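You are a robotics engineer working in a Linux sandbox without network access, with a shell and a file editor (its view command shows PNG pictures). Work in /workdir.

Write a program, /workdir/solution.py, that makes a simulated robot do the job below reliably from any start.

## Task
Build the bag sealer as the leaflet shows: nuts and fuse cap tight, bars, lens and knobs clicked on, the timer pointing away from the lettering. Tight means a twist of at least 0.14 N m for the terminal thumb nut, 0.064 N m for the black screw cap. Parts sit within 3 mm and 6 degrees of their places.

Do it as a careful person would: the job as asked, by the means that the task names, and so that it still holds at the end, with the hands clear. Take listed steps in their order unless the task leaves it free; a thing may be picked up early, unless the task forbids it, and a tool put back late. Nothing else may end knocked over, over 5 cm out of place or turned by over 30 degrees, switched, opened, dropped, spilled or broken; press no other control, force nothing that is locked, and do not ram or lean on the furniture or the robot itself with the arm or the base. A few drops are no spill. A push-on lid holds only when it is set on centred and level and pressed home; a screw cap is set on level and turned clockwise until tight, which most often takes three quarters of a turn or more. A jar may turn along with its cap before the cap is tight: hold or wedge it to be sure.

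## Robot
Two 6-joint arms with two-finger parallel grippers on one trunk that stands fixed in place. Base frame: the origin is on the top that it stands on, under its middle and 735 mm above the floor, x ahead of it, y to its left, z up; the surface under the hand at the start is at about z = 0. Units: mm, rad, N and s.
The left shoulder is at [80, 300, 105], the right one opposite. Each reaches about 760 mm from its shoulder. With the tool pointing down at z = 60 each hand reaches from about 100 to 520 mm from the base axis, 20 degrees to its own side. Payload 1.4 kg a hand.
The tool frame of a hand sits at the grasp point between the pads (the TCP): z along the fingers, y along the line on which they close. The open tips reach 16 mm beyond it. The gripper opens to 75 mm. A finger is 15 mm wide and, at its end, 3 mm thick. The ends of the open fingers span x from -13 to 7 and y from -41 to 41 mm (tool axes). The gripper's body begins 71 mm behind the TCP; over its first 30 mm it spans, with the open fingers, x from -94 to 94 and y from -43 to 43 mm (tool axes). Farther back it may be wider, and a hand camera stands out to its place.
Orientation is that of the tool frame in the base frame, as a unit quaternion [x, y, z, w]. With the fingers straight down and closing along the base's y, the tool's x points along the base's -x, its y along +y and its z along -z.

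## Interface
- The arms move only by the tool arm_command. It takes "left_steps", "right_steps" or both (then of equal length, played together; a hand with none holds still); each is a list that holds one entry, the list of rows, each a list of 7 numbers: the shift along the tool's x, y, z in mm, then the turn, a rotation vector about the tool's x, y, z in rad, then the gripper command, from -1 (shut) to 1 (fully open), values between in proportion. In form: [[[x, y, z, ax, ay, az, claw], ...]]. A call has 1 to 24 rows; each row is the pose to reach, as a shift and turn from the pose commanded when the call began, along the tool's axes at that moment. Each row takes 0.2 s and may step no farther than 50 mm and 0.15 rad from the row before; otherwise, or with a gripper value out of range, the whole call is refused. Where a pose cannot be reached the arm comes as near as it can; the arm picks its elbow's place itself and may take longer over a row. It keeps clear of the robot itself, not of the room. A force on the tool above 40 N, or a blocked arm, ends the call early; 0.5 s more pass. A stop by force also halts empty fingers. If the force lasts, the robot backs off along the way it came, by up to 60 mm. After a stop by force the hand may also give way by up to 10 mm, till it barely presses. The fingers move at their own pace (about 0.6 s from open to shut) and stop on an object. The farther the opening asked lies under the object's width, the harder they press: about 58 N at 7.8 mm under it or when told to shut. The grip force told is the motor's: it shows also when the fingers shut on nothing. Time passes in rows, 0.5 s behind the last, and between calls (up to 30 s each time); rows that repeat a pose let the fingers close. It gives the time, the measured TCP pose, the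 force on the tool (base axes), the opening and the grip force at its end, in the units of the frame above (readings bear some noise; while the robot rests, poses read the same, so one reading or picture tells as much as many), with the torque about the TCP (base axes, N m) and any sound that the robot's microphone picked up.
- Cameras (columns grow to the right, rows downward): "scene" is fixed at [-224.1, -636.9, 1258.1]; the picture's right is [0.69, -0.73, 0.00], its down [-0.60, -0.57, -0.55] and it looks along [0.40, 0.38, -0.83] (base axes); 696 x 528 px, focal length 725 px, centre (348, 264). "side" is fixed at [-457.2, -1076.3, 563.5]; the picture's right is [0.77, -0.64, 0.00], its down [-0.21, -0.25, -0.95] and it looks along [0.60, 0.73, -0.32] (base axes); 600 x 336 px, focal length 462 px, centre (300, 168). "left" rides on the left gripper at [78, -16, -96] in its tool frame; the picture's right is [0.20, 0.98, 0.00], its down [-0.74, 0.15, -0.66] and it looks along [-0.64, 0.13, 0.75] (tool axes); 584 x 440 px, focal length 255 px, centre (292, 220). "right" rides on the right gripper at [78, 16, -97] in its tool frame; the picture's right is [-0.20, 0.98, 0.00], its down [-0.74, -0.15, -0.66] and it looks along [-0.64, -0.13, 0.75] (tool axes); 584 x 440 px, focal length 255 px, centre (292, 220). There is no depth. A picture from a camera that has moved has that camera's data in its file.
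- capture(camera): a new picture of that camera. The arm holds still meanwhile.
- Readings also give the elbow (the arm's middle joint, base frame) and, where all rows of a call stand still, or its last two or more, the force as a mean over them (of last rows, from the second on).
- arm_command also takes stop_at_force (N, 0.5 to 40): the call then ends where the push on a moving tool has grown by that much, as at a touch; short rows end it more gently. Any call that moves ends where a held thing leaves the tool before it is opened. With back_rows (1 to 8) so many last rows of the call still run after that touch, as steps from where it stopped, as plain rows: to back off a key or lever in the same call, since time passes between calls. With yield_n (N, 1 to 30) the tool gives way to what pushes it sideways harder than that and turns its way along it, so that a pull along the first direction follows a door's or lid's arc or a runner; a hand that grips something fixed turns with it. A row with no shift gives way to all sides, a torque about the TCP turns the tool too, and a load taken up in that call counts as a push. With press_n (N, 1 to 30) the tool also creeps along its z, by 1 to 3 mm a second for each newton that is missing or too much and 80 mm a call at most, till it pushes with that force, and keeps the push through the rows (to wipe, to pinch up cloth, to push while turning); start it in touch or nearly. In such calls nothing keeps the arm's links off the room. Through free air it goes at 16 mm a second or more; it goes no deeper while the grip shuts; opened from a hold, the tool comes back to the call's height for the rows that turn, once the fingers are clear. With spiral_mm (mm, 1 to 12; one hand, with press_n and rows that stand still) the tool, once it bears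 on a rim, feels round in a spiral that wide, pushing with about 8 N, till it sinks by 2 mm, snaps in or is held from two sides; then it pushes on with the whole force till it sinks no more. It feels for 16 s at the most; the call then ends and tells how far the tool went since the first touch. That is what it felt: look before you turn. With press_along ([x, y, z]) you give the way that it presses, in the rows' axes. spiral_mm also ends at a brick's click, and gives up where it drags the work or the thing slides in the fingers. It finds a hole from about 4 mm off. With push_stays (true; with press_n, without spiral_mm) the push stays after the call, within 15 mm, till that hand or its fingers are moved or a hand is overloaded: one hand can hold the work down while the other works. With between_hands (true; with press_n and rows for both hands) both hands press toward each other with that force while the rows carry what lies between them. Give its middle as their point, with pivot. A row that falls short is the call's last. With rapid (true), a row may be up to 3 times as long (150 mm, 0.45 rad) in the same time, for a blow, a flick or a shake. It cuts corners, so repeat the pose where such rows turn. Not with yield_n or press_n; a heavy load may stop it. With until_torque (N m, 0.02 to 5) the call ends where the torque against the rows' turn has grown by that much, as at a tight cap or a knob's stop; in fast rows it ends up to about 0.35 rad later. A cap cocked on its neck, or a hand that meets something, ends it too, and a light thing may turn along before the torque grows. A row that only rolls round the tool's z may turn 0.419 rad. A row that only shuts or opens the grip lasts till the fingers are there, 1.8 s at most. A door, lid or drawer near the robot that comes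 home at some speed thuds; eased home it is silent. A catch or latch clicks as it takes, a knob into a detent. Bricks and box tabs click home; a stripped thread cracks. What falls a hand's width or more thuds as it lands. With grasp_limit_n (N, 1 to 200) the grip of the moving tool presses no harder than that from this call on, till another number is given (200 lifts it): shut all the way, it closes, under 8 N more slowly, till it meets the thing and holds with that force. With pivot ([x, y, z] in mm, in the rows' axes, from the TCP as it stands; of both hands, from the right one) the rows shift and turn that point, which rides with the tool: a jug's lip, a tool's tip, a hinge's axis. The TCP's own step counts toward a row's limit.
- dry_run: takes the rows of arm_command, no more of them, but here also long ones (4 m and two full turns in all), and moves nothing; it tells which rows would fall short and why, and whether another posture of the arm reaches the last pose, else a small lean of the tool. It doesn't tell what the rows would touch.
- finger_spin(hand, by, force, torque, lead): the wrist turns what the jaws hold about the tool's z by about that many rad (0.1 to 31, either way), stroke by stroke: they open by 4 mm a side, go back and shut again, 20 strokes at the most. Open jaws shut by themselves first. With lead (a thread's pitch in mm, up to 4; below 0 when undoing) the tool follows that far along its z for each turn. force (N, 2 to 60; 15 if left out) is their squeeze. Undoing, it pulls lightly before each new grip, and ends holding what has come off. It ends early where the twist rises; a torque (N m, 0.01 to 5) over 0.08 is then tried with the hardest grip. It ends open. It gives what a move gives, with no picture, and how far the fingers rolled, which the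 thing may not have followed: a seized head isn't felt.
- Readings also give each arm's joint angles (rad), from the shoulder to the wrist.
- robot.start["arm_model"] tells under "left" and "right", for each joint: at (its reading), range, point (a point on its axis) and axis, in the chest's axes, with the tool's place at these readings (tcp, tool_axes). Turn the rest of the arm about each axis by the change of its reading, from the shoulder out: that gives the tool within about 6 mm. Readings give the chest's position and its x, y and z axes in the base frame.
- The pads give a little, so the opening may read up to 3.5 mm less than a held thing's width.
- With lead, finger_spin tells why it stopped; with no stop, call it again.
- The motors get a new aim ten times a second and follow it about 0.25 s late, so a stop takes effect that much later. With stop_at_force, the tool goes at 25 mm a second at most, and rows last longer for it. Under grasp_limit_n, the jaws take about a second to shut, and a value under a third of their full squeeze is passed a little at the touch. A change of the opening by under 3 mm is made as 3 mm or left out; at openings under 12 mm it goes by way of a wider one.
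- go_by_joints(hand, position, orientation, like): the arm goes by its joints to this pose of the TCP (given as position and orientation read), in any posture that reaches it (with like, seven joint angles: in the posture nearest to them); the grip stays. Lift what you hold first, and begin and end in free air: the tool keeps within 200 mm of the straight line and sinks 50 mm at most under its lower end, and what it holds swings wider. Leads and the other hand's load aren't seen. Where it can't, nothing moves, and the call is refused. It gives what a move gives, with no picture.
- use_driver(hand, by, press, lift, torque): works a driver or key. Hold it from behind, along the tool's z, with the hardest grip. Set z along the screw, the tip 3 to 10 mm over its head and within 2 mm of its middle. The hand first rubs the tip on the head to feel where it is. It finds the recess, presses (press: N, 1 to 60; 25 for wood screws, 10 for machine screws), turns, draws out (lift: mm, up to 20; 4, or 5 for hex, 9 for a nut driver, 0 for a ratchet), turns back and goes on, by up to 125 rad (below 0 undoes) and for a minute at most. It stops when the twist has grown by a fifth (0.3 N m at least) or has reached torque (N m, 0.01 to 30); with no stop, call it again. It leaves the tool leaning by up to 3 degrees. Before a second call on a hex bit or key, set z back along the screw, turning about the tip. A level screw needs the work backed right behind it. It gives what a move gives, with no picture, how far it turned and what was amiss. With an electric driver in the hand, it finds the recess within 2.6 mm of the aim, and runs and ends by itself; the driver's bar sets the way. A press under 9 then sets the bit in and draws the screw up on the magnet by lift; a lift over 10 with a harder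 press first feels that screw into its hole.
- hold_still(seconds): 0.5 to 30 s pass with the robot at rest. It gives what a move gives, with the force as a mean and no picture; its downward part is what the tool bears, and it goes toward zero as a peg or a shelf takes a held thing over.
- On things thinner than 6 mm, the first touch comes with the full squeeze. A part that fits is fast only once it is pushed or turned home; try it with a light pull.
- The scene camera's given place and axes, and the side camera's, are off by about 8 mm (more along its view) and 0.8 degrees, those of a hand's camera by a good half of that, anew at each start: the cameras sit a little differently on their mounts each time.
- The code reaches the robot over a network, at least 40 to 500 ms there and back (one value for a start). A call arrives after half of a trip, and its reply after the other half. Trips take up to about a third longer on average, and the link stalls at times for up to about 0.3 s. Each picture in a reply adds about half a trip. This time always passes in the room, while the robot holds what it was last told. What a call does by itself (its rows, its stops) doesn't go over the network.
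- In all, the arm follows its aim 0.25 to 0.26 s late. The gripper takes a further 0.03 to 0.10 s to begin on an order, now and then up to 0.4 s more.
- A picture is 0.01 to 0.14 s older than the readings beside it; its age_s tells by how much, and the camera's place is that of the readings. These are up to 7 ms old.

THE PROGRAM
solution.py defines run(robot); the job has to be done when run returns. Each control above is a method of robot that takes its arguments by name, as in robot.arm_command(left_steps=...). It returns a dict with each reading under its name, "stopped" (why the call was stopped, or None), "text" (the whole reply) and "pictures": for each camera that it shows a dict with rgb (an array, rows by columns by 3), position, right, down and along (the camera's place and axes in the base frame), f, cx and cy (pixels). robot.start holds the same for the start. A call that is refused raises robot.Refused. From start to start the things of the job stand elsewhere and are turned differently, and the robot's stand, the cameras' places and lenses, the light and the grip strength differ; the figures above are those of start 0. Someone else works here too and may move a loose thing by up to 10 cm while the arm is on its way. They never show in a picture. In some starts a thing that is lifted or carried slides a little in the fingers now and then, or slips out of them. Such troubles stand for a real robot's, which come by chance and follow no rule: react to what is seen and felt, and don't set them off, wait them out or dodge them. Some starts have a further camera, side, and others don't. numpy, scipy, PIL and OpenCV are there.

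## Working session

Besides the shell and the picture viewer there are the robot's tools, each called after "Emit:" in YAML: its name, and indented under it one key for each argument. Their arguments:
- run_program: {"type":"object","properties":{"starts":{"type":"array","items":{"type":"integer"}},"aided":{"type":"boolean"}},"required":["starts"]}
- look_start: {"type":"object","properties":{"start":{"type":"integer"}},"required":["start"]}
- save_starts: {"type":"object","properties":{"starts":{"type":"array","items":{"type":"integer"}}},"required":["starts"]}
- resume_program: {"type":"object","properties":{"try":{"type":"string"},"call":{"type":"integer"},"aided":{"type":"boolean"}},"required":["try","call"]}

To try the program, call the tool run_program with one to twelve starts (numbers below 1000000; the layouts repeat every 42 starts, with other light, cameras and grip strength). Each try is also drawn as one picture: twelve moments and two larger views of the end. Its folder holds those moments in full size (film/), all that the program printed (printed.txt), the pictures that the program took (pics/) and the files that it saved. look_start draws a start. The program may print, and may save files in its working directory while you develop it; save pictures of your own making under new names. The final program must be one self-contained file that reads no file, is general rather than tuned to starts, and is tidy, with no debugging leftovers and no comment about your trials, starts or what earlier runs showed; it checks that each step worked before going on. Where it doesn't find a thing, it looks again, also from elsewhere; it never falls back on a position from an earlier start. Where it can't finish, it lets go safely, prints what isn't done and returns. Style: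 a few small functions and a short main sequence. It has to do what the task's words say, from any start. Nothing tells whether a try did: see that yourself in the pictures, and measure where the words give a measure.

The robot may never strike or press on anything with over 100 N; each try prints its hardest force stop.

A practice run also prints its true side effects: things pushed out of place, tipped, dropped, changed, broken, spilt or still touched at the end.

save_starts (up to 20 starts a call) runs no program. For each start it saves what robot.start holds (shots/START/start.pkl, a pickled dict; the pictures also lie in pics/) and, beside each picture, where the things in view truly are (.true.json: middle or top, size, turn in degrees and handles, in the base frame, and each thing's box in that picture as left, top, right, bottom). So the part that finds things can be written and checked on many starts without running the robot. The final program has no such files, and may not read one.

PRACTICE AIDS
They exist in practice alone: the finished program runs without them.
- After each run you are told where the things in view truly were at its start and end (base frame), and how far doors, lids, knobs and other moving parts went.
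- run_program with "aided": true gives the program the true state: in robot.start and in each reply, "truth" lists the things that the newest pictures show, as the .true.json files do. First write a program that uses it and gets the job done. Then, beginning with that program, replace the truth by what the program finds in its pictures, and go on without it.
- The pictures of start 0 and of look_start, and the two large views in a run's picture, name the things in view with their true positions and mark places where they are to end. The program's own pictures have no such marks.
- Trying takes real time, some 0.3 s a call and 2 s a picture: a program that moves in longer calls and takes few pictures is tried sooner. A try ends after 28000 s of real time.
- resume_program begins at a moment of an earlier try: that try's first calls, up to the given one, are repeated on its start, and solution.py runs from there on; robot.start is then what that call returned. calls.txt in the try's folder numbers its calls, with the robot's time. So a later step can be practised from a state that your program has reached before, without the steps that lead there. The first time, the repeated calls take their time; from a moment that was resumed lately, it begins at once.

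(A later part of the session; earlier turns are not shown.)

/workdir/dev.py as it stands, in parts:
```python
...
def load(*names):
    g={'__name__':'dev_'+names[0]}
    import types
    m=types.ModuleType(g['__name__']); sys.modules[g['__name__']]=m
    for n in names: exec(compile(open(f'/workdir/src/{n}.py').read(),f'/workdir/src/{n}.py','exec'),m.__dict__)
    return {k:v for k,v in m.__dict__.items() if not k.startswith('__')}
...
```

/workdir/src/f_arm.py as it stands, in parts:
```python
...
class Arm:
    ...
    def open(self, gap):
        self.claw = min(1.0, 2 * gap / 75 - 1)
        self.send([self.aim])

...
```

```bash
cd /workdir && cut -c1-260 runs/019_start0/log.txt; python3 -c "
import pickle,numpy as np
R=pickle.load(open('runs/019_start0/rec.pkl','rb')); L,T=map(np.array,zip(*R)); ok=np.ones(len(L),bool); ok[[12,26]]=False
for j in range(6):
    k,c=np.polyfit(L[ok,j],T[ok,j],1); print(j,round(k,1),round(c,3),np.std(T[ok,j]-k*L[ok,j]).round(3))
"
```

```text
above tip [ 258.5  -136.22   75.02] lean 14.7 F [1.6 0.1 1.2] lag [  3.12  -1.89  10.97 -15.21   3.11   3.16] tau [-0.22 -0.22 -0.61 -0.26  0.18 -0.07] right joints allow a turn about the tool's z of: [2.094, -2.094]
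touch tip [ 258.89 -135.59   61.34] lean 15.1 F [-0.6  0.1 10.5] lag [  0.46   8.32  36.02 -44.    -0.01  -0.72] tau [ 0.05 -2.41 -2.66 -0.08 -0.04  0.07] right joints allow a turn about the tool's z of: [2.094, -2.094]
(0, 0, -10) tip [ 258.29 -135.81   61.44] lean 15.0 F [-1.  -1.5 10.4] lag [-2.62 29.   32.69  9.4  -0.06  3.52] tau [-0.08 -2.46 -2.36  0.14  0.06 -0.07] right joints allow a turn about the tool's z of: [2.094, -2.094]
(0, 0, -20) tip [ 258.88 -136.98   60.93] lean 14.8 F [-0.5  0.4 20.8] lag [ 2.66 47.46 66.75 25.89 -0.15  2.45] tau [ 0.15 -4.88 -5.55 -0.4  -0.09  0.03] right joints allow a turn about the tool's z of: [2.269, -2.094]
(0, 0, -28) tip [ 257.11 -138.94   56.87] lean 14.0 F [-0.4  0.6 26.1] lag [ 0.67 59.25 83.25 41.54  0.34 -0.16] tau [ 0.16 -6.17 -7.01 -0.56 -0.11  0.05] right joints allow a turn about the tool's z of: [2.269, -2.094]
(6, 0, -20) tip [ 259.89 -137.18   58.71] lean 14.6 F [-7.4 -0.5 18.8] lag [-12.97  48.87  55.78 -15.43  63.97 -22.2 ] tau [ 1.06 -4.38 -3.4   0.96 -0.68  0.2 ] right joints allow a turn about the tool's z of: [2.269, -2.094]
(-6, 0, -20) tip [ 256.59 -136.88   58.67] lean 14.0 F [ 0.5 -1.4 22.1] lag [  7.74  47.4   78.25  67.09 -59.57  22.68] tau [-0.31 -5.28 -5.84 -0.4   0.39 -0.15] right joints allow a turn about the tool's z of: [2.094, -2.094]
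(0, 6, -20) tip [ 256.5  -135.24   59.4 ] lean 14.4 F [ 0.4 -5.3 19.8] lag [ 13.74  52.92  51.21  -7.64 -75.19  20.12] tau [-1.13 -4.65 -4.49  0.26  0.76 -0.16] right joints allow a turn about the tool's z of: [2.094, -2.094]
(0, -6, -20) tip [ 259.35 -139.16   57.89] lean 14.3 F [-1.3  1.6 21.9] lag [ -6.83  46.96  68.42  73.79  71.12 -20.53] tau [ 0.51 -5.21 -5.91 -0.5  -0.49  0.14] right joints allow a turn about the tool's z of: [2.269, -2.094]
(0, 0, -20) tip [ 258.78 -137.08   60.13] lean 14.8 F [ 0.4  0.2 22.1] lag [-2.43 55.51 67.33 26.03  4.65 -2.45] tau [-0.02 -5.22 -6.07 -0.58 -0.03 -0.  ] right joints allow a turn about the tool's z of: [2.094, -2.094]
(0, 0, -5) tip [ 258.81 -136.08   61.35] lean 15.2 F [-1.6 -0.8  5.1] lag [ 0.14 18.12 17.65  5.63  4.32 -2.45] tau [ 0.11 -1.23 -0.95  0.23 -0.09  0.01] right joints allow a turn about the tool's z of: [2.094, -2.094]
touch tip [ 257.52 -135.81   61.33] lean 14.8 F [1.  1.  7.3] lag [ -2.45   7.42  20.12 -29.44   1.4   -1.1 ] tau [ 0.05 -1.67 -2.28 -0.41  0.02 -0.02] right joints allow a turn about the tool's z of: [2.094, -2.094]
press20 tip [ 257.37 -135.72   60.66] lean 16.6 F [-1.8 -3.1 22.3] lag [ -3.19  37.21 -10.81   1.66   1.38  -0.65] tau [-0.28 -5.09 -5.13  0.23  0.14 -0.07] right joints allow a turn about the tool's z of: [2.094, -2.094]
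36.1
up tip [ 258.39 -135.35   72.73] lean 16.2 F [ 0.6 -1.4 -2.4] lag [  2.89 -13.93 -19.46  27.75   2.78   2.54] tau [-0.39  0.52  0.72  0.11  0.21 -0.03] 
above tip [ 259.65 -138.11   72.16] lean 34.4 F [1.1 1.5 0.8] lag [ -3.62  -9.03   7.04 -12.92 -11.9   -5.85] tau [ 0.07 -0.16 -0.65 -0.38 -0.09  0.03] right joints allow a turn about the tool's z of: [3.142, -1.222]
touch tip [ 262.83 -133.78   59.32] lean 36.0 F [0.6 0.3 6.3] lag [  0.79   3.98  24.87 -16.76   3.71  -1.69] tau [-0.04 -1.44 -2.14 -0.55 -0.22 -0.02] right joints allow a turn about the tool's z of: [3.142, -1.222]
(0, 0, -10) tip [ 263.37 -135.39   58.64] lean 35.5 F [-2.4 -0.6 12. ] lag [ 0.57 23.37 39.37 28.87 43.1   0.09] tau [ 0.25 -2.86 -3.26 -0.44 -0.67  0.02] right joints allow a turn about the tool's z of: [3.142, -1.222]
(0, 0, -20) tip [ 262.8  -135.72   55.74] lean 34.9 F [-2.2 -3.8 21.1] lag [ -4.73  32.72  70.66  80.22  91.46 -10.36] tau [-0.24 -4.87 -5.66 -0.7  -0.79 -0.11] right joints allow a turn about the tool's z of: [3.142, -1.222]
(0, 0, -28) tip [ 261.46 -137.21   53.17] lean 34.5 F [-3.4 -5.9 31.1] lag [  0.11  46.43  88.76 125.99 132.61 -21.46] tau [-0.47 -7.14 -8.23 -0.95 -1.06 -0.1 ] right joints allow a turn about the tool's z of: [3.142, -1.222]
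(6, 0, -20) tip [ 264.46 -136.23   56.16] lean 35.0 F [-6.1 -0.6 22. ] lag [-11.44  44.87  55.85  40.02 153.62 -46.24] tau [ 0.88 -5.01 -5.39 -0.31 -1.61  0.21] right joints allow a turn about the tool's z of: [3.142, -1.222]
(-6, 0, -20) tip [ 260.53 -137.46   53.21] lean 34.7 F [ 0.  -2.1 24.2] lag [ 13.88  34.87  78.84 125.45  48.31  23.67] tau [-0.32 -5.72 -7.46 -1.58 -0.75 -0.22] right joints allow a turn about the tool's z of: [3.142, -1.222]
(0, 6, -20) tip [ 261.53 -134.48   55.93] lean 35.5 F [-2.5 -3.7 22. ] lag [12.63 42.8  70.2  46.82 21.91  2.27] tau [-0.34 -5.04 -5.86 -0.69 -0.62 -0.01] right joints allow a turn about the tool's z of: [3.142, -1.222]
(0, -6, -20) tip [ 263.61 -137.74   54.04] lean 34.9 F [-4.4 -1.2 23. ] lag [ -9.23  32.52  68.16 129.61 174.37 -26.08] tau [ 0.6  -5.35 -6.11 -0.74 -1.47  0.01] right joints allow a turn about the tool's z of: [3.142, -1.222]
(0, 0, -20) tip [ 262.67 -137.1    54.07] lean 35.1 F [-2.3 -1.7 23.9] lag [ -1.37  40.81  69.49  81.32 100.39 -14.15] tau [ 0.1  -5.6  -6.86 -1.17 -1.03 -0.1 ] right joints allow a turn about the tool's z of: [3.142, -1.222]
(0, 0, -5) tip [ 263.36 -134.77   58.84] lean 36.1 F [-3.2 -0.2  7.2] lag [ 1.48 23.55 23.89 15.12 37.13 -1.09] tau [ 0.42 -1.72 -1.6   0.01 -0.6   0.1 ] right joints allow a turn about the tool's z of: [3.142, -1.222]
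touch tip [ 260.91 -134.32   59.67] lean 35.7 F [ 3.7 -0.1  4.8] lag [ -0.25   0.16  14.24 -10.03   7.4   -5.57] tau [-0.58 -1.13 -2.34 -0.98  0.1  -0.13] right joints allow a turn about the tool's z of: [3.142, -1.222]
press20 tip [ 271.29 -125.61   55.75] lean 39.2 F [-4.  -6.1 21.9] lag [ -3.39  10.97 -42.12 118.81  18.85 -12.19] tau [-0.55 -5.17 -5.5  -0.57 -0.54 -0.07] right joints allow a turn about the tool's z of: [3.142, -1.222]
71.1
up tip [ 270.46 -125.18   68.35] lean 39.2 F [-0.3  0.1 -3. ] lag [  1.79 -12.14 -20.98  25.57   6.98  -0.96] tau [ 0.11  0.71  1.03  0.28  0.06 -0.01] 
0 -52.7 0.024 0.288
1 -93.5 -0.854 0.866
2 -82.2 -0.219 0.58
3 -6.6 -0.164 0.412
4 -9.1 -0.046 0.172
5 -4.5 -0.03 0.079
```

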